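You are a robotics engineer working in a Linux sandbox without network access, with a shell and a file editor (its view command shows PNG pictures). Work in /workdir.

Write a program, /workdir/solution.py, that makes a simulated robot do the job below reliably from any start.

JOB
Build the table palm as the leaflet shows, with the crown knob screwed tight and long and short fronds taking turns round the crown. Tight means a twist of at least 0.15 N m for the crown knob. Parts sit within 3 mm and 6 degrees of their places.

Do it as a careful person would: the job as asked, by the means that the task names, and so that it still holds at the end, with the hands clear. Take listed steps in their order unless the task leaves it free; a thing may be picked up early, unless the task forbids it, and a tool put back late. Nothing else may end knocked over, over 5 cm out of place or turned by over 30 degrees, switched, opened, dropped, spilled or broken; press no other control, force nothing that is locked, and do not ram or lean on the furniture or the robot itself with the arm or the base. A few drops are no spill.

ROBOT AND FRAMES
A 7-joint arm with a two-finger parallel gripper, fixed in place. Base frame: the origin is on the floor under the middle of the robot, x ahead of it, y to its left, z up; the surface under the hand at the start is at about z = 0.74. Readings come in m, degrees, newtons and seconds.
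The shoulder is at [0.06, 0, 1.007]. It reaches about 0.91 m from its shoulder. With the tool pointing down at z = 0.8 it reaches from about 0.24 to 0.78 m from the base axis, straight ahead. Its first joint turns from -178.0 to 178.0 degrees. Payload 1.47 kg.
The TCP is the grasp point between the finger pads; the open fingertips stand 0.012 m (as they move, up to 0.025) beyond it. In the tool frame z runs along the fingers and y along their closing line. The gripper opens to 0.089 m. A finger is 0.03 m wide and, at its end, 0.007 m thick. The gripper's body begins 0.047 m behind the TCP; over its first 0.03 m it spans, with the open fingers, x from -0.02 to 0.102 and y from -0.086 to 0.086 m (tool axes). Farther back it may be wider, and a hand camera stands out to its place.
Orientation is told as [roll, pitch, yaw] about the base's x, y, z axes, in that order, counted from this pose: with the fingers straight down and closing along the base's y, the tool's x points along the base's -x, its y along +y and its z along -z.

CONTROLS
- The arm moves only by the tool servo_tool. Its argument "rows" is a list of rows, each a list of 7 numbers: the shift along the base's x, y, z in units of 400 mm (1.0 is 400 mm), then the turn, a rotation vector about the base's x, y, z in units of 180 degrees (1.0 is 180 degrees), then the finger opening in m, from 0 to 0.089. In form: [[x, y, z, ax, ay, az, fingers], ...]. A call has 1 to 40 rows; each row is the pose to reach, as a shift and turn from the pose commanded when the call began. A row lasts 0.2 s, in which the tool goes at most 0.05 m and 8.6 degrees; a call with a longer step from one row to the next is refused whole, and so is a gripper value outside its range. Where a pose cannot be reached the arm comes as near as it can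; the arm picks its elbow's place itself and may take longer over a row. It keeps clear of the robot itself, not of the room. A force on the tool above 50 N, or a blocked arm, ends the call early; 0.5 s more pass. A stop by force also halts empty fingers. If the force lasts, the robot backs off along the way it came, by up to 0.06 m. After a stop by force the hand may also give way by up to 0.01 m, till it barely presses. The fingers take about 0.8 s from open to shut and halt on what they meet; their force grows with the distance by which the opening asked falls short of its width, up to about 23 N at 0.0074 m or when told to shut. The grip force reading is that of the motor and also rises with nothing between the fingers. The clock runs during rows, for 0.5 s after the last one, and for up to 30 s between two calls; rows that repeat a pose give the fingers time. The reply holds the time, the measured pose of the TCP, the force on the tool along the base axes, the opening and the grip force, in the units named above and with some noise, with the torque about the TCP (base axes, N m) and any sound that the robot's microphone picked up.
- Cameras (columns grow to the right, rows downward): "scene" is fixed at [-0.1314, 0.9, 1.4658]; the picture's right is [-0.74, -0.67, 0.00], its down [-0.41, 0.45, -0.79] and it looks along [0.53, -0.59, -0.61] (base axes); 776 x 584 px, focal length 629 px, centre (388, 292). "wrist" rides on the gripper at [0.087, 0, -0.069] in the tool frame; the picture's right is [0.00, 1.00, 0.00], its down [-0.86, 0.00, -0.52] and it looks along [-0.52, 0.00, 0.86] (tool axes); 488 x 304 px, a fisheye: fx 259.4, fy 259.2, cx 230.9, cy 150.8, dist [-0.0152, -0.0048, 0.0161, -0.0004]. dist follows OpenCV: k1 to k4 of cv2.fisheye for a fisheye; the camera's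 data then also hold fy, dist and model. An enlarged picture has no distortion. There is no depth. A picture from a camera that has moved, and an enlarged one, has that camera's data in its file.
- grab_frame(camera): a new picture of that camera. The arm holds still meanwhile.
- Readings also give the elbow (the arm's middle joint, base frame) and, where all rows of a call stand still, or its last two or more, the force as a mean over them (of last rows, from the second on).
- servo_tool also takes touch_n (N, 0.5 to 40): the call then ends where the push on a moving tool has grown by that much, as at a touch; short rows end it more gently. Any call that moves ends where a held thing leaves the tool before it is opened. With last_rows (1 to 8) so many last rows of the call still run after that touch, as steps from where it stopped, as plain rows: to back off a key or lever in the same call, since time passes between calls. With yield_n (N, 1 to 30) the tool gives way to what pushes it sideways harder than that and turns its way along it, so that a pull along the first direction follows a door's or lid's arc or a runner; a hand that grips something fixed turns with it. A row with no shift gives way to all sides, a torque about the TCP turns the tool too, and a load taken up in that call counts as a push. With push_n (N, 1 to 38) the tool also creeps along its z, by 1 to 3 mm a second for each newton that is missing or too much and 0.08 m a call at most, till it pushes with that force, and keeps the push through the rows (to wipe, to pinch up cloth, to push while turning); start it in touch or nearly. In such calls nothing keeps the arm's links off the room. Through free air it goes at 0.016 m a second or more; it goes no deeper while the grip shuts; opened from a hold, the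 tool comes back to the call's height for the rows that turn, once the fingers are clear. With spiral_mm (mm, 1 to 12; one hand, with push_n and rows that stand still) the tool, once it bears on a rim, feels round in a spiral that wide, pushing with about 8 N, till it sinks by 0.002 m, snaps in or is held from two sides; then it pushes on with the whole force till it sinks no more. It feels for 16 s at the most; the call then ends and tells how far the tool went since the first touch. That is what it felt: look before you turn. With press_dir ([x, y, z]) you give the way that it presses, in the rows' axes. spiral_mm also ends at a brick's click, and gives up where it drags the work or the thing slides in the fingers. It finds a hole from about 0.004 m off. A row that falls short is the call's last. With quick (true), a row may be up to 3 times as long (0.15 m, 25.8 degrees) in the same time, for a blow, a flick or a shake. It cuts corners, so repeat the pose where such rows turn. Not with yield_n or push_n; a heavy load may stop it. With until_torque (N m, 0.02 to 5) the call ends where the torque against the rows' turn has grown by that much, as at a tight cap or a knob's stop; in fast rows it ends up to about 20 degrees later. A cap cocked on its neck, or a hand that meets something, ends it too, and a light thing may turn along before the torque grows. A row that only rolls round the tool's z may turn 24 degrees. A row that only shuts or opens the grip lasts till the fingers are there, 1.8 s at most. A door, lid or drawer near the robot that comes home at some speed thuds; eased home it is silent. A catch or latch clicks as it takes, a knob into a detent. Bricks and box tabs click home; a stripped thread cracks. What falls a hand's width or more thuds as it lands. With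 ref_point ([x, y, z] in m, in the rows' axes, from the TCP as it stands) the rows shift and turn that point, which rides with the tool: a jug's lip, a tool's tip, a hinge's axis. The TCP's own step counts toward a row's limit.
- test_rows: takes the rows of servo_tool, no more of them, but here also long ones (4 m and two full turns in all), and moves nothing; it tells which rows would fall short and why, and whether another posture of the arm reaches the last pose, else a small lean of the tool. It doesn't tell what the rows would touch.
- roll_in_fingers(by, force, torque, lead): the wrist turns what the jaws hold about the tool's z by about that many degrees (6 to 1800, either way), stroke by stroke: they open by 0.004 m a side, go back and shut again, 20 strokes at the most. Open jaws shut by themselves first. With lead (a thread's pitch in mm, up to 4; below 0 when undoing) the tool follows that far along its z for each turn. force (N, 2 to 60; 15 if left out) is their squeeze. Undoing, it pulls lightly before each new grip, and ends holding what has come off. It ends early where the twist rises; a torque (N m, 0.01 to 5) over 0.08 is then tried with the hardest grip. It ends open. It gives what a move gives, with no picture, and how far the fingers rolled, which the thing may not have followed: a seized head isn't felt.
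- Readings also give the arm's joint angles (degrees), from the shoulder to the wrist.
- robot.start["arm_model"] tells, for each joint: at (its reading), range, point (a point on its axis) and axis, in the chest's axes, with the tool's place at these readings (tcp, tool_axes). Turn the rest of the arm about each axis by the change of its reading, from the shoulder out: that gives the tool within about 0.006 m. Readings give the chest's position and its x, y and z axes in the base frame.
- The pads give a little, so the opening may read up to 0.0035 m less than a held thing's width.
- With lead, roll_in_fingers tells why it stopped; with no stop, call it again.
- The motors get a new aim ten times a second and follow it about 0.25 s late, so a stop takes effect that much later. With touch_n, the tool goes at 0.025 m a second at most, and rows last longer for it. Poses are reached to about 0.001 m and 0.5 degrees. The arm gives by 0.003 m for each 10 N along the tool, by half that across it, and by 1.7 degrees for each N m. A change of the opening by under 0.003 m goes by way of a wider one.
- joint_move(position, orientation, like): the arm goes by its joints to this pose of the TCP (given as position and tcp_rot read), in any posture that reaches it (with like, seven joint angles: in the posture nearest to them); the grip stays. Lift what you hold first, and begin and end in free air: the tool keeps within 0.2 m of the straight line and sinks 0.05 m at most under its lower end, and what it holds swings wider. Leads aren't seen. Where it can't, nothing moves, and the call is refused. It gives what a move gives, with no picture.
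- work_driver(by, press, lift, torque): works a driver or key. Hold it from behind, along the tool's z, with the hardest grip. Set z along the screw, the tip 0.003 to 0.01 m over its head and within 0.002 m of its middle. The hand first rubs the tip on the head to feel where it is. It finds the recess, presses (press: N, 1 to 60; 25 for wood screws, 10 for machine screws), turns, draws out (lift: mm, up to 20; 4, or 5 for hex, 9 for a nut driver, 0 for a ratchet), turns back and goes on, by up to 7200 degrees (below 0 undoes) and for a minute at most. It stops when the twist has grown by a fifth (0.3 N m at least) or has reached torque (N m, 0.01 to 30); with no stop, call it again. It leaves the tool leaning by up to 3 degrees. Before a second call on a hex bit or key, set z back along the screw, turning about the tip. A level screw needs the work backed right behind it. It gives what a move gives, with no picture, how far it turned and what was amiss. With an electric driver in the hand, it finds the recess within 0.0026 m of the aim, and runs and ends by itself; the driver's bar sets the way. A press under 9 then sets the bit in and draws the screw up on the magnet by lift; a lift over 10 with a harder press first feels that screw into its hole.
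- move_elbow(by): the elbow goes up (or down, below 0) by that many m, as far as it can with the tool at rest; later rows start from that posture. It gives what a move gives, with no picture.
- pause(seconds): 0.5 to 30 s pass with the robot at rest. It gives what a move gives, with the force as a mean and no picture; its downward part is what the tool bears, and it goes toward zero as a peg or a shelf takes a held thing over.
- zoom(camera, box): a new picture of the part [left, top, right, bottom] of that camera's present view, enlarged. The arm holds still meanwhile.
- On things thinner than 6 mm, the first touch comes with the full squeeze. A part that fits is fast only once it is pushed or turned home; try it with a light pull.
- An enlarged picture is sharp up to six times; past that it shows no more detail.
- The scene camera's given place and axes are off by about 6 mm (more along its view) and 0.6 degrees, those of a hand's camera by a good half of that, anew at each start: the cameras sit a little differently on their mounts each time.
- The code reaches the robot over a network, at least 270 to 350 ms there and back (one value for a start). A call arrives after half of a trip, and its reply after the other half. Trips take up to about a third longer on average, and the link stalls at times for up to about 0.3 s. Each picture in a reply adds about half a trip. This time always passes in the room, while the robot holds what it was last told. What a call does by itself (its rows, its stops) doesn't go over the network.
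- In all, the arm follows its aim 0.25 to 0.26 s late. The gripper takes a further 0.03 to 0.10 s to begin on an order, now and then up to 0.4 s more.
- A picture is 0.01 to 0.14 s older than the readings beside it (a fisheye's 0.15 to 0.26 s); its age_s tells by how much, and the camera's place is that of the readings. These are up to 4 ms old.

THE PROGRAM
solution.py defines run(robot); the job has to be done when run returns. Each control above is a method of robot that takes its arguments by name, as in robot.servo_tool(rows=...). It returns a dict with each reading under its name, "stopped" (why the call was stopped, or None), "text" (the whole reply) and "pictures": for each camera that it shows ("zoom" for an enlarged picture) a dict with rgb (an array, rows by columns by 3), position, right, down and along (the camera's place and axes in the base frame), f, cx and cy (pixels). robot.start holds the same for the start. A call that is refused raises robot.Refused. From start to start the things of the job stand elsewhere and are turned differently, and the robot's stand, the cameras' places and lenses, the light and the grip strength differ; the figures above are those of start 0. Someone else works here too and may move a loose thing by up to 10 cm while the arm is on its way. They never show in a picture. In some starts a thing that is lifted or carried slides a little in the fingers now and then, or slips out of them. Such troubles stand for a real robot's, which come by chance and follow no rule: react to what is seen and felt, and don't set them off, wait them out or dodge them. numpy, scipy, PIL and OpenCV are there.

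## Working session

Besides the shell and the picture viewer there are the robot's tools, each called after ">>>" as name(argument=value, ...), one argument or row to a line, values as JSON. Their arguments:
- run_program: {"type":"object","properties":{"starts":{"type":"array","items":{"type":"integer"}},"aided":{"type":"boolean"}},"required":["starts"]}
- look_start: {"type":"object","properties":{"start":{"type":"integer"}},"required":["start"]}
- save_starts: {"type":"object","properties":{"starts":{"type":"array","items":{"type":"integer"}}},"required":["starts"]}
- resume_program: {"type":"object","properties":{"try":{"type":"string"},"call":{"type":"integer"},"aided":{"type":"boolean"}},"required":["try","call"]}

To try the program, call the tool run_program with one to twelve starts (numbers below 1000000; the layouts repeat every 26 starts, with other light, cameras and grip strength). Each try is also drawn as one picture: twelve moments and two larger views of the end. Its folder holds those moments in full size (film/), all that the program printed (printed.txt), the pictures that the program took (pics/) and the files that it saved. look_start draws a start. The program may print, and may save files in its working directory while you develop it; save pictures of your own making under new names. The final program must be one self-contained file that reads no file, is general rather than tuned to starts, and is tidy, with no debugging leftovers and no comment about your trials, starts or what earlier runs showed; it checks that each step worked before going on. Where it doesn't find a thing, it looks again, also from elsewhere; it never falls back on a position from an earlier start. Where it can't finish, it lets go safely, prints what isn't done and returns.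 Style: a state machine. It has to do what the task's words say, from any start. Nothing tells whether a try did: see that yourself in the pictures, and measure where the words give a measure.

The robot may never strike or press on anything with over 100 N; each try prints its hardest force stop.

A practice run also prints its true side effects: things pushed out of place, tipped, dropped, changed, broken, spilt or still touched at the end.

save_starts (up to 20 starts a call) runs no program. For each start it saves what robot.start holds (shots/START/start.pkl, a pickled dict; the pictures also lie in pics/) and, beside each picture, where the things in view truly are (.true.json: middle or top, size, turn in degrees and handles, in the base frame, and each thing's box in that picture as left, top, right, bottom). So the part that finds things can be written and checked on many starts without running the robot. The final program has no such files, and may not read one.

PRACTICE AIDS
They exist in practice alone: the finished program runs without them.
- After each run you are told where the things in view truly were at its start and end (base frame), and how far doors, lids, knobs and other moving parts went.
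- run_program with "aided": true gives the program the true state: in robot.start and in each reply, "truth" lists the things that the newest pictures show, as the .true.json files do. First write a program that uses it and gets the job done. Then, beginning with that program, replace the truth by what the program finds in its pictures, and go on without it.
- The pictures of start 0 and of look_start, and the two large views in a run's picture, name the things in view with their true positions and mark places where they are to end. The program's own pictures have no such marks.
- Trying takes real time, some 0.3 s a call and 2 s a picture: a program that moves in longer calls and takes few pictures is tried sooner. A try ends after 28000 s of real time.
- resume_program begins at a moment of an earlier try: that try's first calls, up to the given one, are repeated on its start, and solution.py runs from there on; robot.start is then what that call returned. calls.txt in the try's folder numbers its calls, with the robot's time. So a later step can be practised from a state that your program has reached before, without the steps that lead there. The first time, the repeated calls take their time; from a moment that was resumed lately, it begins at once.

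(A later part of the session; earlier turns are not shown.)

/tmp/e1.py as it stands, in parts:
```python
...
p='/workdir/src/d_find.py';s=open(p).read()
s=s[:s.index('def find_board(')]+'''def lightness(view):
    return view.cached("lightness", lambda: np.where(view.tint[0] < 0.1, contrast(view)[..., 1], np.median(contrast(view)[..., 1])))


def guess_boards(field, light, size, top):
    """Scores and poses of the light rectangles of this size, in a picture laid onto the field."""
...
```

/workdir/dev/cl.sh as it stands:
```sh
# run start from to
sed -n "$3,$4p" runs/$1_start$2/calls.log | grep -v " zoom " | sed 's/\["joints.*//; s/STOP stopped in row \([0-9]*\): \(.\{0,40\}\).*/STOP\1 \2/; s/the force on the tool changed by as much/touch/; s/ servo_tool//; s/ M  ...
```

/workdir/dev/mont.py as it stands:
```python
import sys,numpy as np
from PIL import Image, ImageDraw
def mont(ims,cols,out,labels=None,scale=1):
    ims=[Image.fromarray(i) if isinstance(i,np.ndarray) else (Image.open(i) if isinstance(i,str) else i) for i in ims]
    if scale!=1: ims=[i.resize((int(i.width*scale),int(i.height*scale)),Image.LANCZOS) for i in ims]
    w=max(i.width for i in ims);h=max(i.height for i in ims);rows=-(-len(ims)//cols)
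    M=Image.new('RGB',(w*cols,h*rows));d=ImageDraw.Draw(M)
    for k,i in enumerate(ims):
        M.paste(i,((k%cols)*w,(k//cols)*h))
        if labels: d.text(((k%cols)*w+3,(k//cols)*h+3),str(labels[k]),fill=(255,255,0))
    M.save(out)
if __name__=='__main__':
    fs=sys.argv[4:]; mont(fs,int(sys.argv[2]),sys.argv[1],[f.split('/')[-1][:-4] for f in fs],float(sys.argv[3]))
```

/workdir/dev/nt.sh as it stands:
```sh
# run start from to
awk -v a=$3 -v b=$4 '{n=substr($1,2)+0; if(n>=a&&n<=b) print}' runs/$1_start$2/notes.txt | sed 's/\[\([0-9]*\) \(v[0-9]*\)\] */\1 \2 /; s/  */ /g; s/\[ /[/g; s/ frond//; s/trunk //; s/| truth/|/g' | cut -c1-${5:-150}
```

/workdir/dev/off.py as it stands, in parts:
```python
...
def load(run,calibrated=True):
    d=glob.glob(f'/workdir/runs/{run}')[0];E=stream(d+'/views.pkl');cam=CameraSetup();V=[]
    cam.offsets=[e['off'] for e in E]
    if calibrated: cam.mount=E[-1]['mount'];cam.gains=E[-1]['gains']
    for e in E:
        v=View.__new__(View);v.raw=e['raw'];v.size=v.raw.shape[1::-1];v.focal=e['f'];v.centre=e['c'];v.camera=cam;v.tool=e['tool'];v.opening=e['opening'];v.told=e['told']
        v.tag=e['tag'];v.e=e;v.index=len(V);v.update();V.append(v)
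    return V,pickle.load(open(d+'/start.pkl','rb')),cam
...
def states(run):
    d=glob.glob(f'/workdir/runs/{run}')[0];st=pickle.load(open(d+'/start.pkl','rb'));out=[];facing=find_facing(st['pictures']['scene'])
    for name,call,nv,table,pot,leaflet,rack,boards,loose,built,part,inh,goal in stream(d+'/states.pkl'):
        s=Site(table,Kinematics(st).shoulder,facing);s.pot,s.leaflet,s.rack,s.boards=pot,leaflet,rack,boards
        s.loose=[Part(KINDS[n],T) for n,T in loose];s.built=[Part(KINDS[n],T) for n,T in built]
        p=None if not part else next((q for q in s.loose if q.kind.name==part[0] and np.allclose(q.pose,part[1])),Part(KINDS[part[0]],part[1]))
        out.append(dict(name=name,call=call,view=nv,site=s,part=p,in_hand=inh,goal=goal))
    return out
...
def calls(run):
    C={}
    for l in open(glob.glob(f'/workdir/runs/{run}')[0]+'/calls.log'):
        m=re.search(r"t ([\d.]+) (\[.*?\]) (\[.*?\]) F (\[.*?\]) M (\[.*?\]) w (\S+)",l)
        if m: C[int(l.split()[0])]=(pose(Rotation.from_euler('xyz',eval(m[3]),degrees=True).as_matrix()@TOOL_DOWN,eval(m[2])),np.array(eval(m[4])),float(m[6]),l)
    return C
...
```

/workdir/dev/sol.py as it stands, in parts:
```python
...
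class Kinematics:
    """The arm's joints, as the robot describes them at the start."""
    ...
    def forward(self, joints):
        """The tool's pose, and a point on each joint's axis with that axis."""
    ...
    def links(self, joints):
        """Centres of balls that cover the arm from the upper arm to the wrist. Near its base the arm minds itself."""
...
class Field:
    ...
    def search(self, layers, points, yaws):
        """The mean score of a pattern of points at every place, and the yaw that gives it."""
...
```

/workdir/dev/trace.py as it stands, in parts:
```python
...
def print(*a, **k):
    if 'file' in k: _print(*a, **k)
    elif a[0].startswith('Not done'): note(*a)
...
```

```bash
cd /workdir && grep "leant on" runs/029_start73/calls.log | cut -c1-330; bash dev/nt.sh 029 73 880 1290 200
```

```text
921 set_down servo_tool {'rows': 5} t 1680.4 [0.014, 0.6734, 0.8261] [-25.2, 28.1, -104.3] F [-0.2, -0.2, -0.8] M [0.01, -0.05, -0.02] w 0.0148 22.8 J [60, 41, 35, 108, 3, 6, -3]  ["joints allow a turn about the tool's z of: [220.0, -220.0]", 'the forearm leant on something, up to 22 N']
922 set_down joint_move {'position': [0.014, 0.6734, 0.8261], 'orientation': [-25.199999999999985, 28.099999999999984, -104.30000000000003], 'like': [78.4499582934179, 36.118438495919705, 17.42338154051826, 104.34166249859112, 43.77077232098534, 11.462543428860906, -33.294924598700014]} t 1682.1 [0.0139, 0.6732, 0.8266] [-25.2, 
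999 set_down servo_tool {'rows': 7} t 1832.0 [0.0163, 0.6729, 0.8225] [-29.6, 25.9, -111.5] F [-0.3, 0.6, 0.1] M [0.04, -0.02, -0.02] w 0.0152 23.1 J [61, 41, 35, 108, 11, 5, -4]  ["joints allow a turn about the tool's z of: [220.0, -230.0]", 'the forearm leant on something, up to 12 N']
1000 set_down joint_move {'position': [0.0163, 0.6729, 0.8225], 'orientation': [-29.59999999999999, 25.900000000000016, -111.49999999999999], 'like': [76.88530145935081, 36.75997931067313, 19.284600406401136, 104.38631840346063, 49.07559863882193, 10.36707156815359, -32.62003999136561]} t 1833.8 [0.016, 0.6727, 0.8228] [-29.5, 2
1004 set_down servo_tool {'rows': 5, 'touch_n': 2} t 1839.2 [0.045, 0.6396, 0.7823] [-29.8, 25.9, -111.6] F [0.0, 0.3, -0.6] M [-0.02, 0.01, 0.0] w 0.0148 22.6 J [63, 40, 32, 111, 53, 3, -45] STOP stopped in row 2: the force on the tool changed by as much as was asked; the commanded pose now lies on the row's line, as far along 
1005 set_down servo_tool {'rows': 2} t 1840.6 [0.0475, 0.6386, 0.7823] [-29.2, 25.9, -111.9] F [-0.15, -0.03, 0.87] M [-0.02, -0.01, 0.0] w 0.0268 0.1 J [64, 40, 32, 111, 53, 3, -44]  ["joints allow a turn about the tool's z of: [230.0, -230.0]", 'the wrist leant on something, up to 5 N']
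1006 set_down servo_tool {'rows': 2} t 1841.9 [0.0515, 0.6288, 0.7974] [-29.3, 26.0, -111.8] F [-0.3, 0.1, 0.8] M [0.02, -0.02, -0.02] w 0.0268 0.0 J [62, 36, 33, 114, 53, 4, -44]  ["joints allow a turn about the tool's z of: [230.0, -230.0]", 'the wrist leant on something, up to 5 N']
1007 set_down servo_tool {'rows': 1} t 1843.0 [0.0634, 0.6091, 0.8219] [-29.3, 25.9, -111.9] F [0.4, 0.3, -0.9] M [0.03, -0.02, -0.01] w 0.0268 0.0 J [58, 30, 34, 118, 54, 7, -44]  ["joints allow a turn about the tool's z of: [230.0, -230.0]", 'the wrist leant on something, up to 5 N']
880 v151 press 3 part at [277.4 461. 951.1] off [0.3 -0.3 8. ] F [0.9 0.7 1.3]
881 v151 press 10 part at [277.6 461.3 951. ] off [0.5 0. 6.9] F [-2.3 -1.4 8.5]
884 v151 >> check_frond short t 1613.6
891 v153 crownfit (array([0. , -0.5, 0. ]), np.float64(0.1), '', 'my yaw', np.float64(-105.1))
891 v153 planted q0.97 [-1.2 0.1 0.5] [-0.8 1.1 0.1] 
891 v153 planted q0.97 [-0.9 0. 0.2] [-0.8 0.9 0. ] 
891 v153 >> choose short t 1623.0
891 v153 >> inspect short t 1623.0
898 v155 refit q0.95 moved 0.5 [41.7 673.2 756. ] yaw-39 tilt69.3
898 v155 >> inspect_holder short t 1634.9
907 v157 holder [-1. 0.1 0. ]
907 v157 >> pick short t 1653.2
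907 v157 plan park cost 20.3 tilt 36/58 tip [11. -4. 19.] x [-0.4 0.6 -0.6] goal [456.1 71. 766.1] yaw-135 tilt0.0
912 v158 refit q0.95 moved 0.0 [41.7 673.2 756. ] yaw-39 tilt69.2
917 v158 width 0.0148
917 v158 >> lift short t 1673.9
920 v158 !! lift Trouble the short has rolled between the fingers
920 v158 >> recover short t 1678.2
920 v158 >> set_down short t 1678.2
926 v158 press 2 part at [41.1 673.5 760. ] off [-0.8 0.3 15.1] F [-0.7 -0.2 -0.1]
929 v158 >> inspect short t 1691.4
936 v160 refit q0.94 moved 3.8 [39.8 673.6 756.4] yaw-42 tilt69.0
936 v160 >> inspect_holder short t 1703.8
945 v162 holder [-0. -0. 0.]
945 v162 >> pick short t 1721.3
945 v162 plan park cost 44.0 tilt 29/66 tip [15. -2. 25.] x [0.5 -0.5 0.7] goal [456. 71. 766.1] yaw45 tilt0.0
950 v163 refit q0.93 moved 0.3 [39.8 673.9 756.4] yaw-42 tilt69.8
955 v163 ease 0.013 0.013 5.7 [-0.25 -0.08 -0.07]
955 v163 width 0.013
955 v163 >> lift short t 1741.6
958 v163 >> park short t 1746.0
958 v163 no travel [0.4576 0.1006 0.851 ] 0.022
958 v163 !! park Trouble there is no way to where the short is to go
958 v163 >> recover short t 1746.0
958 v163 >> set_down short t 1746.0
962 v163 press 2 part at [40.2 674.8 754.4] off [0.4 0.9 9.1] F [-0.2 0.1 0.3]
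965 v163 >> inspect short t 1761.6
974 v165 refit q0.94 moved 4.5 [44. 673.9 756.5] yaw-44 tilt66.5
974 v165 >> inspect_holder short t 1784.7
985 v167 holder [0.1 -0. 0. ]
985 v167 >> pick short t 1805.3
985 v167 plan park cost 30.4 tilt 38/58 tip [11. -4. 19.] x [-0.4 0.6 -0.6] goal [456.1 70.9 766.1] yaw-135 tilt0.0
991 v168 refit q0.94 moved 0.2 [43.9 673.9 756.3] yaw-44 tilt66.3
995 v168 width 0.0152
995 v168 >> lift short t 1825.4
998 v168 !! lift Trouble the short has rolled between the fingers
998 v168 >> recover short t 1829.5
998 v168 >> set_down short t 1829.5
1004 v168 press 2 part at [41.8 674. 761.7] off [-1.9 0. 16.1] F [0. 0.3 -0.6]
1007 v168 >> inspect short t 1843.0
1017 v170 refit q0.94 moved 5.4 [43.1 673.4 756.5] yaw-51 tilt69.1
1017 v170 >> inspect_holder short t 1857.2
1026 v172 holder [0.1 0.1 0. ]
1026 v172 >> pick short t 1873.3
1026 v172 plan park cost 27.0 tilt 37/58 tip [11. 4. 19.] x [-0.4 0.6 -0.6] goal [456.2 71.1 766.1] yaw-135 tilt0.0
1030 v173 refit q0.93 moved 0.2 [43.1 673.3 756.6] yaw-51 tilt68.8
1036 v173 ease 0.0128 0.0128 5.6 [0.04 0.06 -0.26]
1036 v173 width 0.0128
1036 v173 >> lift short t 1894.0
1039 v173 >> park short t 1898.2
1045 v174 inhand prior KEPT [0. 0. 0.] [0. 0. 0.] 
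1048 v174 press 3 part at [455.6 72.2 767.4] off [-0.5 1.1 8.3] F [-0.2 0.3 0.4]
1049 v174 press 5 part at [455.7 72.2 767.4] off [0.1 0. 7.3] F [0.2 -0.2 1.8]
1052 v174 >> inspect short t 1922.3
1060 v176 refit q0.96 moved 1.2 [455.2 70.5 766.3] yaw-135 tilt3.2
1060 v176 >> pick short t 1934.0
1060 v176 plan plant cost 22.7 tilt 27/30 tip [16. 0. 16.] x [0.9 0. 0.5] goal [269.4 433. 950.1] yaw-150 tilt0.0
1063 v177 refit q0.96 moved 0.2 [455.3 70.7 766.3] yaw-135 tilt3.1
1068 v177 width 0.008
1068 v177 >> lift short t 1951.4
1071 v177 weight 0.26
1072 v177 >> plant short t 1957.9
1078 v178 crownfit None
1078 v178 knobfit [-0.3 -0.4 0. ] 0.82 0.69 
1078 v178 pot None
1081 v179 inhand prior KEPT [0. 0. 0.] [0. 0. 0.] 
1086 v179 press 3 part at [268.2 433.1 968. ] off [-1.3 0.2 24.9] F [-0.9 -0.8 0.4]
1093 v179 press 3 part at [270.9 432.2 968. ] off [1.4 -0.9 24.9] F [0.2 0.2 -0.2]
1100 v179 press 3 part at [269.9 433.7 973.4] off [0.1 0.4 30.3] F [-1.2 -1.6 -0.6]
1107 v179 press 3 part at [269.9 432.3 967.9] off [1. -0.5 24.9] F [-0.2 -1. 0.3]
1112 v179 press 3 part at [269. 432.8 968. ] off [0.1 -0.2 24.9] F [0.5 0. 0.4]
1119 v179 press 3 part at [267.9 430.8 965.8] off [-0.4 -0.8 22.8] F [-0.8 -0.8 -0.3]
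1126 v179 press 3 part at [268.8 434.4 967.9] off [0.2 0.2 24.8] F [1. -0.1 0.5]
1135 v179 press 3 part at [270.5 433.1 967.7] off [-0.8 -0.8 24.7] F [-2.6 0. 0.5]
1142 v179 press 3 part at [270.3 433.3 967.9] off [0.9 1. 24.8] F [0.5 -0.1 0. ]
1149 v179 press 3 part at [269. 432.3 967.7] off [0.1 0.5 24.7] F [-0.6 -0.5 1.4]
1156 v179 press 3 part at [268.1 430.1 950.8] off [1. -0.2 7.8] F [1. -0.3 0.3]
1157 v179 press 10 part at [268.2 430.1 950.9] off [0. 0. 6.8] F [-0.3 0. 1. ]
1160 v179 >> check_frond short t 2089.7
1166 v181 crownfit None
1166 v181 planted q0.97 [0.9 3.3 -0.2] [0.9 0.3 3.4] 
1166 v181 planted q0.97 [0.9 3.2 -0.2] [0.8 0.3 3.4] 
1166 v181 !! check_frond Trouble the short is not home in its slot
1166 v181 >> recover short t 2097.4
1166 v181 >> choose short t 2097.4
1166 v181 >> inspect short t 2097.4
1172 v183 refit q0.96 moved 0.3 [269.1 429.1 951.3] yaw-146 tilt3.6
1172 v183 >> pick short t 2105.9
1172 v183 plan plant cost 38.0 tilt 27/30 tip [12. 0. 19.] x [0.9 0. 0.5] goal [269.4 433. 950.1] yaw-150 tilt0.0
1175 v184 refit q0.96 moved 0.4 [269.4 429.2 951.5] yaw-147 tilt3.6
1180 v184 width 0.0078
1180 v184 >> lift short t 2119.5
1183 v184 weight 0.03
1184 v184 >> plant short t 2125.9
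1187 v185 crownfit None
1187 v185 knobfit [-0.1 -0.2 0. ] 0.8 0.7 
1187 v185 pot None
1190 v186 inhand prior KEPT [0. 0. 0.] [0. 0. 0.] 
1195 v186 press 3 part at [268.6 433.1 964.7] off [-0.9 -0.1 21.7] F [0.1 -0.2 -0.7]
1202 v186 press 3 part at [269.5 433.2 964.5] off [-0.6 -0.2 21.5] F [-0.5 0.2 -0.6]
1209 v186 press 3 part at [270. 431.8 964.6] off [0.5 -0.4 21.6] F [0.4 0. 0.6]
1214 v186 press 3 part at [268.3 432. 964.6] off [0.1 0.2 21.6] F [-0.2 0. 0.2]
1223 v186 press 3 part at [269.6 433. 964.8] off [-1.2 -0.2 21.8] F [0.1 0.1 -0.3]
1230 v186 press 3 part at [269.5 431.7 964.8] off [0.5 0. 21.8] F [-0.3 1.1 1. ]
1237 v186 press 3 part at [266.8 432. 964.5] off [-0.4 0. 21.5] F [0. -0.8 0.8]
1245 v186 press 3 part at [269.8 433.3 964.9] off [-1.3 -0.4 21.8] F [-2.9 -1.9 0.6]
1252 v186 press 3 part at [269.3 433.8 964.5] off [1. 0.2 21.5] F [-0.5 0.2 0.7]
1259 v186 press 3 part at [267.3 433.1 964.6] off [-0.6 -0.1 21.6] F [-0.4 -0.3 1. ]
1266 v186 press 3 part at [268. 431.3 964.3] off [-0.2 -0.1 21.3] F [-0.2 -1.3 0.6]
1273 v186 press 3 part at [267.6 429.7 947.6] off [0.7 -0.6 4.6] F [1.3 0.2 0.7]
1274 v186 press 10 part at [267.6 429.8 947.6] off [0. 0.1 3.6] F [0.2 -2. 6.4]
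1277 v186 >> check_frond short t 2257.3
1283 v188 crownfit None
1283 v188 planted q0.97 [0.6 3.5 -0.3] [1.3 0.4 3.5] 
1283 v188 planted q0.97 [0.6 3.4 -0.4] [1.1 0.4 3.4] 
1283 v188 !! check_frond Trouble the short is not home in its slot
1283 v188 >> recover short t 2265.2
1283 v188 >> give_up short t 2265.2
1283 v188 Not done: short
1283 v188 >> finish short t 2265.2
1284 v188 END 15 2270.7 cpu 206
```

```bash
cd /workdir && sed -n 280,350p src/i_job.py; grep -n "thud" runs/029_*/calls.log | cut -c1-150
```

```text
        if hold.width == Frond.BREADTH and abs(arm.width - hold.width) < 0.0008:
            arm.ease_grip(0.003)
        return self.lift

    def lift(self):
        """Lifts the part. A frond in a holder is set straight first, and put back if the rack comes along."""
        arm, part = self.arm, self.part
        stands = isinstance(part.kind, Frond) and (part.tilt < 9 or self.site.holder_of(part) is not None)
        if stands:
            held = arm.tool @ self.in_hand
            arm.line(self.tool_for(upright(held, apply(held, -Frond.TAB / 2 * Z) + Frond.TAB / 2 * Z)))
        else:
            arm.line(shifted(arm.aim, 0.004 * Z + Planner(arm, self.site, part).way_up(arm.tool, arm.width)), step=0.008)
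        low = arm.aim.copy()
        arm.line(shifted(low, 0.024 * Z), step=0.006)
        if stands and arm.weight() > 0.7:
            arm.line(low, step=0.004)
            self.let_go(RELEASE, -Planner.APPROACH * low[:3, 2])
            raise Lost("the frond sticks in its holder")
        arm.line(shifted(arm.aim, 0.025 * Z))
        if isinstance(part.kind, Frond) and arm.width > self.plan.hold.width + 0.0014 and self.deliver != self.set_down:
            raise Trouble(f"the {part.kind.name} has rolled between the fingers")
        return self.deliver

    # ---- carrying and letting go

    def tool_for(self, goal):
        return goal @ inverse(self.in_hand)

    def carry(self, *goals):
        """Carries the load to the first of these poses that the arm finds a way to."""
        obstacles = self.site.obstacles()
        if not any(self.arm.travel(self.tool_for(goal), obstacles) for goal in goals):
            raise Trouble(f"there is no way to where the {self.part.kind.name} is to go")

    def carry_low(self):
        """Brings the load near to the pot before it is raised, so that it has not far to fall."""
        arm, site = self.arm, self.site
        away, obstacles = (arm.aim[:3, 3] - site.pot[:3, 3]) * [1, 1, 0], site.obstacles()
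        for distance, rise in itertools.product(np.arange(0.16, np.linalg.norm(away) - 0.05, 0.02), (0, 0.02)):
            tool = pose(self.tool_for(self.plan.goal)[:3, :3], arm.aim[:3, 3] - away + distance * unit(away) + rise * Z)
            points = apply(tool, arm.outline())
            if ((points[:, 2] > site.canopy(points)).all() and arm.joints_model.is_easy(tool)
                    and all(arm.clearance(obstacles, shifted(tool, height * Z)) > 0.02 for height in (0, 0.08, 0.16))):
                arm.travel(tool, obstacles)
                return

    def load_bodies(self):
        return [] if self.arm.load is None else self.part.kind.bodies(self.arm.tool @ self.in_hand)

    def check_load(self):
        """Looks how the part really sits in the fingers."""
        arm = self.arm
        held = Part(self.part.kind, arm.tool @ self.in_hand)
        view = arm.shoot(held.middle, self.span(held))
        self.in_hand = inverse(arm.tool) @ fit_in_hand(view, held, self.site)
        arm.load = apply(self.in_hand, held.kind.cloud)

    def check_pot(self):
        """Makes sure that the pot still stands where it did, and takes its place afresh."""
        arm, site = self.arm, self.site
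        view = arm.shoot(site.pot[:3, 3], 0.09)
        pot = fit_pot([view], site.pot, covers=self.load_bodies() + site.covers()[1:])
        if pot is None:
            raise Lost("the pot is not where it was")
        site.move_pot(pot)

    def press_down(self, tool, touch):
        """Lowers the load towards this pose of the tool till it bears on something."""
        arm = self.arm
        for _ in range(6):
runs/029_start165/calls.log:107:107 thread servo_tool {'rows': 2} t 192.4 [0.6644, 0.1829, 0.924] [-0.4, -0.4, 179.7] F [-0.18, -0.15, -0.03] M [-0.01
runs/029_start38/calls.log:117:117 thread servo_tool {'rows': 2} t 202.6 [0.5042, 0.1818, 0.9243] [0.2, -20.1, -180.0] F [0.72, -0.04, -0.08] M [-0.02
runs/029_start38/calls.log:153:153 thread servo_tool {'rows': 2} t 262.5 [0.5051, 0.1828, 0.9267] [-0.1, 0.2, -150.2] F [-0.21, 0.12, 0.01] M [0.01, -
runs/029_start44/calls.log:105:105 thread servo_tool {'rows': 2} t 196.6 [0.7106, 0.1365, 0.9203] [0.1, 10.8, 179.5] F [0.0, 0.08, -0.1] M [0.01, 0.01
runs/029_start46/calls.log:174:174 thread servo_tool {'rows': 2} t 311.7 [0.4661, 0.1724, 0.9218] [0.1, -0.4, -149.8] F [0.08, -0.05, -0.19] M [-0.01,
runs/029_start49/calls.log:112:112 thread servo_tool {'rows': 2} t 198.0 [0.3874, 0.4279, 0.9216] [-0.3, -0.3, -120.0] F [0.11, 0.16, -0.21] M [0.0, 0
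runs/029_start49/calls.log:143:143 thread servo_tool {'rows': 2} t 254.9 [0.3878, 0.4291, 0.9214] [0.1, -0.5, -119.9] F [0.06, 0.04, -0.07] M [0.0, -0
runs/029_start50/calls.log:112:112 thread servo_tool {'rows': 2} t 207.5 [0.5879, -0.3985, 0.9221] [0.0, 10.3, 179.7] F [0.29, 0.12, -0.14] M [-0.02, 
runs/029_start50/calls.log:151:151 thread servo_tool {'rows': 2} t 280.0 [0.5891, -0.3994, 0.9223] [0.2, 10.4, 179.6] F [0.17, 0.19, 0.29] M [0.01, 0.
runs/029_start51/calls.log:122:122 thread servo_tool {'rows': 2} t 217.4 [0.4439, 0.1854, 0.9216] [0.1, -0.5, -149.9] F [-0.04, 0.0, -0.21] M [-0.01, 
runs/029_start51/calls.log:224:224 thread servo_tool {'rows': 2} t 410.4 [0.4436, 0.1866, 0.924] [-0.4, 0.1, -150.0] F [-0.06, 0.09, -0.2] M [-0.05, -
runs/029_start66/calls.log:111:111 thread servo_tool {'rows': 2} t 196.6 [0.4167, 0.3473, 0.9228] [0.2, -0.5, -150.2] F [-0.07, -0.01, -0.06] M [-0.01
runs/029_start73/calls.log:207:207 thread servo_tool {'rows': 2} t 336.6 [0.2865, 0.4431, 0.9224] [0.1, -10.5, -120.3] F [-0.15, -0.02, -0.2] M [-0.02
runs/029_start74/calls.log:113:113 thread servo_tool {'rows': 2} t 201.4 [0.4903, 0.1505, 0.9211] [0.3, -0.9, -150.0] F [0.21, 0.11, 0.14] M [0.01, -0
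```

```bash
cd /workdir && bash dev/nt.sh 029 74 780 1010 160 | grep -v '>> \(choose\|recover\|inspect\)'; bash dev/cl.sh 029 74 888 902 200
```

```text
788 v127 refit q0.94 moved 1.1 [413.5 -373.5 749.5] yaw-162 tilt66.0
799 v129 holder [0.2 -0.7 0. ]
799 v129 >> pick short t 1495.2
799 v129 plan park cost 23.1 tilt 33/66 tip [11. 2. 19.] x [0.5 -0.5 0.7] goal [320.6 -152.9 766.4] yaw-180 tilt0.0
804 v130 refit q0.95 moved 0.1 [413.4 -373.4 749.5] yaw-161 tilt66.1
809 v130 ease 0.0128 0.0128 6.3 [0.23 -0.13 0.2 ]
809 v130 width 0.0128
809 v130 >> lift short t 1514.7
812 v130 >> park short t 1519.0
816 v131 inhand prior KEPT [0. 0. 0.] [0. 0. 0.] 
821 v131 press 3 part at [321. -152.6 766.5] off [0.4 0.2 7.1] F [0.5 0. 2. ]
822 v131 press 5 part at [321. -152.7 766.5] off [0. -0.1 6.1] F [0.7 -0.1 1.6]
834 v133 refit q0.96 moved 1.1 [319.8 -152.3 766.1] yaw180 tilt3.2
834 v133 >> pick short t 1559.6
834 v133 plan plant cost 20.3 tilt 37/40 tip [16. 0. 16.] x [-0.8 0. -0.6] goal [484. 130.7 950.4] yaw-110 tilt0.0
837 v134 refit q0.96 moved 0.0 [319.8 -152.3 766.1] yaw180 tilt3.2
842 v134 width 0.008
842 v134 >> lift short t 1576.2
845 v134 weight -0.03
846 v134 >> plant short t 1582.5
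851 v135 crownfit None
851 v135 knobfit [-0.2 -0.1 0. ] 0.97 0.63 
851 v135 pot None
854 v136 inhand prior KEPT [0. 0. 0.] [0. 0. 0.] 
859 v136 press 3 part at [483.6 130.1 950.3] off [-0.6 -0.6 6.9] F [-0.9 -0.6 1. ]
860 v136 press 10 part at [483.6 130.1 950.3] off [0. 0. 5.9] F [-0.3 -0.8 1.1]
863 v136 >> check_frond short t 1608.8
870 v138 crownfit (array([0.2, 0.3, 0. ]), np.float64(0.3), '', 'my yaw', np.float64(-19.7))
870 v138 planted q0.96 [-0.7 0.3 0.4] [0.4 0.4 0.3] 
870 v138 planted q0.96 [-0.7 0.4 0.4] [0.5 0.4 0.3] 
876 v140 refit q0.93 moved 1.4 [725.7 -78.1 748.3] yaw127 tilt66.9
883 v142 holder [0.4 0.2 0. ]
883 v142 >> pick short t 1644.7
883 v142 plan park cost 27.0 tilt 32/66 tip [12. -2. 21.] x [0.5 -0.5 0.7] goal [321. -152.7 766.4] yaw-180 tilt0.0
887 v143 refit q0.94 moved 0.3 [725.7 -78.1 748.7] yaw127 tilt66.9
892 v143 width 0.015
892 v143 >> lift short t 1661.9
895 v143 !! lift Trouble the short has rolled between the fingers
895 v143 >> set_down short t 1666.2
895 v143 no travel [0.7266 -0.0451 0.8124] -0.015
895 v143 !! set_down Trouble there is no way to where the short is to go
895 v143 >> set_down short t 1666.2
901 v143 press 2 part at [704.6 -36.8 749.3] off [0. -0.8 12. ] F [0.5 -0.4 1.2]
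910 v145 refit q0.94 moved 0.9 [705.5 -37. 749.3] yaw-54 tilt66.4
917 v147 holder [-0.1 0.1 0. ]
917 v147 >> pick short t 1712.8
917 v147 plan park cost 16.9 tilt 33/66 tip [12. -2. 21.] x [0.5 -0.5 0.7] goal [320.9 -152.6 766.4] yaw-180 tilt0.0
920 v148 refit q0.95 moved 0.3 [705.6 -36.9 749.1] yaw-54 tilt66.9
924 v148 width 0.0147
924 v148 >> lift short t 1724.9
927 v148 !! lift Trouble the short has rolled between the fingers
927 v148 >> set_down short t 1729.2
927 v148 no travel [0.705 -0.07 0.8131] -1.0
927 v148 !! set_down Trouble there is no way to where the short is to go
927 v148 >> set_down short t 1729.2
931 v148 press 2 part at [705.2 -36.5 749.8] off [0.7 -0.5 12. ] F [0. -0.4 0.6]
940 v150 refit q0.94 moved 1.5 [705.7 -36.8 748.3] yaw-54 tilt69.1
952 v152 holder [-0.1 -0.1 0. ]
952 v152 >> pick short t 1773.7
952 v152 plan park cost 19.7 tilt 36/58 tip [11. -4. 19.] x [-0.4 0.6 -0.6] goal [320.8 -217.7 766.4] yaw-180 tilt0.0
955 v153 refit q0.95 moved 0.1 [705.8 -36.8 748.4] yaw-54 tilt69.1
958 v153 width 0.0145
958 v153 >> lift short t 1786.9
961 v153 !! lift Trouble the short has rolled between the fingers
961 v153 >> set_down short t 1791.2
965 v153 press 2 part at [706.1 -37.1 752.1] off [0.2 -0.3 14.7] F [0.5 -1. 0.3]
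975 v155 refit q0.95 moved 3.3 [704.8 -36.3 749.2] yaw-57 tilt66.3
983 v157 holder [0.1 -0.1 0. ]
983 v157 >> pick short t 1833.4
983 v157 plan park cost 26.9 tilt 33/66 tip [12. -2. 21.] x [0.5 -0.5 0.7] goal [320.9 -152.8 766.4] yaw-180 tilt0.0
986 v158 refit q0.95 moved 0.2 [704.8 -36.2 749.1] yaw-57 tilt66.7
990 v158 width 0.0146
990 v158 >> lift short t 1847.5
993 v158 !! lift Trouble the short has rolled between the fingers
993 v158 >> set_down short t 1851.8
993 v158 no travel [0.7021 -0.0697 0.8127] -1.0
993 v158 !! set_down Trouble there is no way to where the short is to go
993 v158 >> set_down short t 1851.8
997 v158 press 2 part at [704.8 -36.3 749.9] off [0.1 -0.2 12.2] F [-0.1 0.4 0.1]
1000 v158 >> give_up short t 1862.0
1000 v158 Not done: short
1000 v158 >> finish short t 1862.0
1001 v158 END 15 1865.3 cpu 169
888 pick {1} t 1655.3 [0.7377,-0.0345,0.8124] [0.3,-20.4,-102.2] F [1.3,0.6,0.7] w 0.0278 0.0 J [5,58,-4,56,-18,73,-68]  
889 pick {8,t4} t 1657.9 [0.7346,-0.0475,0.774] [0.3,-20.4,-102.2] F [-0.5,-0.6,0.0] w 0.0278 0.1 J [4,60,-4,59,-18,68,-68]  
890 pick {2} t 1659.2 [0.7345,-0.047,0.7744] [0.3,-20.4,-102.7] F [-0.1,0.8,0.1] w 0.0278 0.1 J [4,60,-4,58,-18,68,-68]  
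891 pick {2} t 1660.4 [0.7343,-0.0471,0.7743] [0.3,-20.4,-102.7] F [0.4,-0.2,1.1] w 0.0278 0.0 J [4,60,-4,58,-18,68,-68]  
892 pick {2} t 1661.9 [0.7344,-0.0471,0.7743] [0.3,-20.4,-102.7] F [0.0,-0.14,0.07] w 0.015 23.0 J [4,60,-4,58,-18,68,-68]  
893 lift {1} t 1663.1 [0.734,-0.0471,0.7788] [0.3,-20.4,-102.7] F [-0.2,0.6,0.2] w 0.015 22.5 J [4,59,-4,59,-18,68,-68]  
894 lift {5} t 1665.0 [0.7343,-0.0468,0.8023] [0.2,-20.4,-102.7] F [0.5,0.5,-0.4] w 0.015 22.5 J [4,58,-4,58,-18,71,-68]  
895 lift {1} t 1666.2 [0.7344,-0.0469,0.8275] [0.3,-20.4,-102.7] F [-0.2,-0.1,0.6] w 0.015 23.0 J [4,56,-4,57,-18,73,-69]  
896 set_down {20} t 1671.5 [0.6994,-0.0609,0.8094] [-5.3,-13.8,107.2] F [-0.8,0.7,-0.3] w 0.015 22.7 J [0,46,-14,78,28,62,49]  
897 set_down joint_move {'position': [0.6994,-0.0609,0.8094],'orientation': [-5.300000000000001,-13.799999999999994,107.2],'like': [-12.208242324977101,44.804128935510555,3.0625183190010667,78.9221654
898 set_down {5} t 1674.9 [0.695,-0.0676,0.8126] [0.3,-20.0,76.7] F [0.4,0.6,0.0] w 0.015 22.8 J [-12,43,-1,83,25,57,77]  
899 set_down {1} t 1676.2 [0.6944,-0.0673,0.7845] [0.7,-20.5,76.7] F [-0.5,0.7,0.0] w 0.015 23.2 J [-12,45,0,83,26,55,76]  
900 set_down {6,t2} t 1678.0 [0.695,-0.0678,0.7739] [0.6,-20.6,76.7] F [0.6,0.0,1.0] w 0.015 22.5 J [-12,47,0,83,26,54,75] STOP5 touch
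901 set_down {3,t2} t 1679.2 [0.6952,-0.0679,0.7739] [0.6,-20.5,76.7] F [0.5,-0.4,1.2] w 0.015 22.7 J [-12,47,0,83,26,54,75] STOP2 touch
902 set_down {2} t 1680.7 [0.6953,-0.0675,0.774] [0.2,-20.2,76.8] F [0.04,-0.06,0.2] w 0.0265 0.1 J [-12,46,0,83,26,53,75]  
```

```bash
cd /workdir && export OMP_NUM_THREADS=1 && cat > /tmp/t3.py <<'E'
import sys;sys.path.insert(0,'/workdir/dev')
from off import *
run=sys.argv[1];S=states(run);st=pickle.load(open(f'/workdir/runs/{run}/start.pkl','rb'));K=Kinematics(st);C=calls(run)
for n in range(int(sys.argv[2]),int(sys.argv[3])):
    if n not in C: continue
    m=re.search(r'J (\[.*?\])',C[n][3])
    site=[s for s in S if s['call']<=n][-1]['site']
    P=np.vstack([p.cloud for p in site.built]);tree=cKDTree(P)
    J=np.array(eval(m[1]),float);_,pts,ax=K.forward(J)
    L=K.links(J);dd,ii=tree.query(L);j=dd.argmin()
    F=np.column_stack([ax[4],np.cross(ax[5],ax[4]),ax[5]])
    le=re.search(r"the \w+ leant.*?N",C[n][3])
    print(n,C[n][3].split()[1:3],J,round(dd[j]-0.047,4),j,(P[ii[j]]-pts[4])@F,P[ii[j]],le[0] if le else '')
E
python /tmp/t3.py 029_start73 908 930; python /tmp/t3.py 029_start73 986 1010
```

```text
908 ['pick', 'servo_tool'] [ 33.  -4.  42. 111.   4.  44.  -4.] 0.1569 32 [ 0.2239  0.1867 -0.0327] [0.219  0.5179 1.0225] 
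909 ['pick', 'joint_move'] [ 72.  -3.   4. 111.   0.  44.  -1.] 0.1573 32 [ 0.2233  0.188  -0.029 ] [0.219  0.5179 1.0225] 
910 ['pick', 'servo_tool'] [ 88.  25.   2. 122. -12.   2.  12.] 0.0297 23 [ 0.0619  0.0038 -0.0854] [0.1451 0.4681 0.96  ] 
911 ['pick', 'servo_tool'] [ 88.  25.   2. 122. -12.   2.  12.] 0.0297 23 [ 0.0619  0.0038 -0.0854] [0.1451 0.4681 0.96  ] 
913 ['pick', 'servo_tool'] [ 89.  28.   2. 120. -13.   2.  12.] 0.0309 22 [ 0.0386  0.0096 -0.095 ] [0.1478 0.4629 0.964 ] 
914 ['pick', 'servo_tool'] [ 90.  36.   0. 114. -13.  -1.  12.] 0.0114 22 [ 0.0099  0.0007 -0.0855] [0.1434 0.474  0.9561] 
915 ['pick', 'servo_tool'] [ 89.  36.   1. 115. -13.  -1.  12.] 0.0118 22 [ 0.0076 -0.0062 -0.086 ] [0.1434 0.474  0.9561] 
916 ['pick', 'servo_tool'] [ 89.  36.   1. 115. -13.  -1.  12.] 0.0118 22 [ 0.0076 -0.0062 -0.086 ] [0.1434 0.474  0.9561] 
917 ['pick', 'servo_tool'] [ 90.  36.   0. 115. -13.  -1.  12.] 0.0127 22 [ 0.0081 -0.0053 -0.0869] [0.1434 0.474  0.9561] 
918 ['lift', 'servo_tool'] [ 90.  35.   1. 115. -13.   0.  12.] 0.0192 22 [ 0.0135  0.0017 -0.0927] [0.1434 0.474  0.9561] 
919 ['lift', 'servo_tool'] [ 89.  32.   2. 115. -12.   3.  12.] 0.0226 22 [ 0.0263  0.0174 -0.0901] [0.1451 0.4681 0.96  ] 
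920 ['lift', 'servo_tool'] [ 88.  28.   3. 116. -12.   6.  11.] 0.0351 22 [ 0.0435  0.0335 -0.0891] [0.1478 0.4629 0.964 ] 
921 ['set_down', 'servo_tool'] [ 60.  41.  35. 108.   3.   6.  -3.] 0.0051 22 [ 0.0001 -0.0015 -0.0801] [0.1434 0.474  0.9561] the forearm leant on something, up to 22 N
922 ['set_down', 'joint_move'] [ 78.  36.  18. 104.  42.  12. -32.] 0.0492 22 [ 0.0109 -0.0444 -0.1127] [0.1434 0.474  0.9561] the forearm leant on something, up to 22 N
923 ['set_down', 'servo_tool'] [ 69.  33.  24. 112.  46.   9. -40.] 0.0142 23 [ 0.032  -0.0562 -0.0692] [0.1434 0.474  0.9561] 
924 ['set_down', 'servo_tool'] [ 68.  37.  26. 111.  47.   6. -42.] 0.0025 27 [ 0.0126 -0.0914 -0.0468] [0.1568 0.4962 0.964 ] 
925 ['set_down', 'servo_tool'] [ 67.  39.  27. 111.  48.   5. -43.] -0.0086 28 [ 0.0032 -0.0886 -0.0361] [0.1519 0.493  0.96  ] 
926 ['set_down', 'servo_tool'] [ 67.  39.  27. 111.  47.   5. -43.] -0.0073 28 [ 0.0032 -0.0879 -0.0377] [0.1519 0.493  0.96  ] 
927 ['set_down', 'servo_tool'] [ 67.  39.  27. 111.  47.   5. -43.] -0.0073 28 [ 0.0032 -0.0879 -0.0377] [0.1519 0.493  0.96  ] 
928 ['set_down', 'servo_tool'] [ 65.  35.  28. 114.  48.   7. -43.] -0.0053 28 [ 0.0185 -0.0892 -0.0384] [0.1569 0.4894 0.9674] 
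929 ['set_down', 'servo_tool'] [ 63.  29.  28. 118.  48.  10. -42.] -0.0077 29 [ 0.0632 -0.0777 -0.0377] [0.1519 0.493  0.96  ] 
986 ['pick', 'servo_tool'] [ 32.  -5.  36. 110.   1.  49.   1.] 0.1637 32 [0.2296 0.2032 0.017 ] [0.2461 0.515  1.0242] 
987 ['pick', 'joint_move'] [ 68.  -4.   2. 110.  -3.  49.   4.] 0.1635 32 [0.2301 0.2029 0.0119] [0.2461 0.515  1.0242] 
988 ['pick', 'servo_tool'] [ 89.  26.   1. 120. -25.   5.  27.] 0.0342 22 [ 0.0467  0.0373 -0.083 ] [0.1514 0.4583 0.9681] 
989 ['pick', 'joint_move'] [ 96.  26.  -5. 121. -11.   4.  16.] 0.0397 23 [ 0.0602  0.0115 -0.0951] [0.1451 0.4681 0.96  ] 
990 ['pick', 'servo_tool'] [ 96.  26.  -5. 121. -11.   4.  16.] 0.0397 23 [ 0.0602  0.0115 -0.0951] [0.1451 0.4681 0.96  ] 
992 ['pick', 'servo_tool'] [ 95.  28.  -4. 120. -11.   2.  16.] 0.0354 22 [ 0.0423  0.0106 -0.0979] [0.1478 0.4629 0.964 ] 
993 ['pick', 'servo_tool'] [ 94.  36.  -4. 114. -11.   0.  16.] 0.0153 22 [ 0.0129  0.0016 -0.0889] [0.1434 0.474  0.9561] 
994 ['pick', 'servo_tool'] [ 94.  36.  -4. 114. -11.   0.  16.] 0.0153 22 [ 0.0129  0.0016 -0.0889] [0.1434 0.474  0.9561] 
995 ['pick', 'servo_tool'] [ 94.  36.  -3. 114. -11.   1.  16.] 0.022 22 [ 0.0114  0.0036 -0.0959] [0.1434 0.474  0.9561] 
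996 ['lift', 'servo_tool'] [ 94.  35.  -3. 114. -11.   1.  16.] 0.0227 22 [ 0.018   0.0083 -0.0948] [0.1434 0.474  0.9561] 
997 ['lift', 'servo_tool'] [ 93.  32.  -2. 115. -11.   4.  15.] 0.0266 22 [ 0.0287  0.0191 -0.093 ] [0.1451 0.4681 0.96  ] 
998 ['lift', 'servo_tool'] [ 92.  29.  -1. 114. -10.   7.  14.] 0.0386 22 [ 0.0413  0.041  -0.0908] [0.1478 0.4629 0.964 ] 
999 ['set_down', 'servo_tool'] [ 61.  41.  35. 108.  11.   5.  -4.] 0.0134 22 [-0.0031 -0.015  -0.0865] [0.1434 0.474  0.9561] the forearm leant on something, up to 12 N
1000 ['set_down', 'joint_move'] [ 76.  37.  21. 105.  46.  10. -30.] 0.0493 27 [ 0.009  -0.0878 -0.0954] [0.1568 0.4962 0.964 ] the forearm leant on something, up to 12 N
1001 ['set_down', 'servo_tool'] [ 66.  34.  28. 112.  51.   8. -40.] 0.0103 28 [ 0.0248 -0.0917 -0.0531] [0.16   0.4915 0.9692] 
1002 ['set_down', 'servo_tool'] [ 64.  39.  31. 111.  53.   5. -44.] -0.0095 28 [ 0.0062 -0.093  -0.0334] [0.1519 0.493  0.96  ] 
1003 ['set_down', 'servo_tool'] [ 63.  40.  32. 110.  53.   4. -44.] -0.0116 28 [ 0.0035 -0.0891 -0.0329] [0.1519 0.493  0.96  ] 
1004 ['set_down', 'servo_tool'] [ 63.  40.  32. 111.  53.   3. -45.] -0.0142 28 [ 0.0016 -0.0927 -0.0281] [0.1519 0.493  0.96  ] the wrist leant on something, up to 5 N
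1005 ['set_down', 'servo_tool'] [ 64.  40.  32. 111.  53.   3. -44.] -0.0069 28 [ 0.0003 -0.0934 -0.036 ] [0.1475 0.4888 0.9561] the wrist leant on something, up to 5 N
1006 ['set_down', 'servo_tool'] [ 62.  36.  33. 114.  53.   4. -44.] -0.0035 27 [ 0.0097 -0.0927 -0.04  ] [0.1523 0.4803 0.9669] the wrist leant on something, up to 5 N
1007 ['set_down', 'servo_tool'] [ 58.  30.  34. 118.  54.   7. -44.] -0.0115 29 [ 0.062  -0.0847 -0.0319] [0.1519 0.493  0.96  ] the wrist leant on something, up to 5 N
1008 ['inspect', 'servo_tool'] [ 99.  21.   2. 100.  -4.  44.  13.] 0.1892 23 [ 0.0649  0.186  -0.169 ] [0.1522 0.4796 0.9673] 
1009 ['inspect', 'servo_tool'] [ 99.  21.   2. 100.  -4.  44.  13.] 0.1892 23 [ 0.0649  0.186  -0.169 ] [0.1522 0.4796 0.9673] 
```

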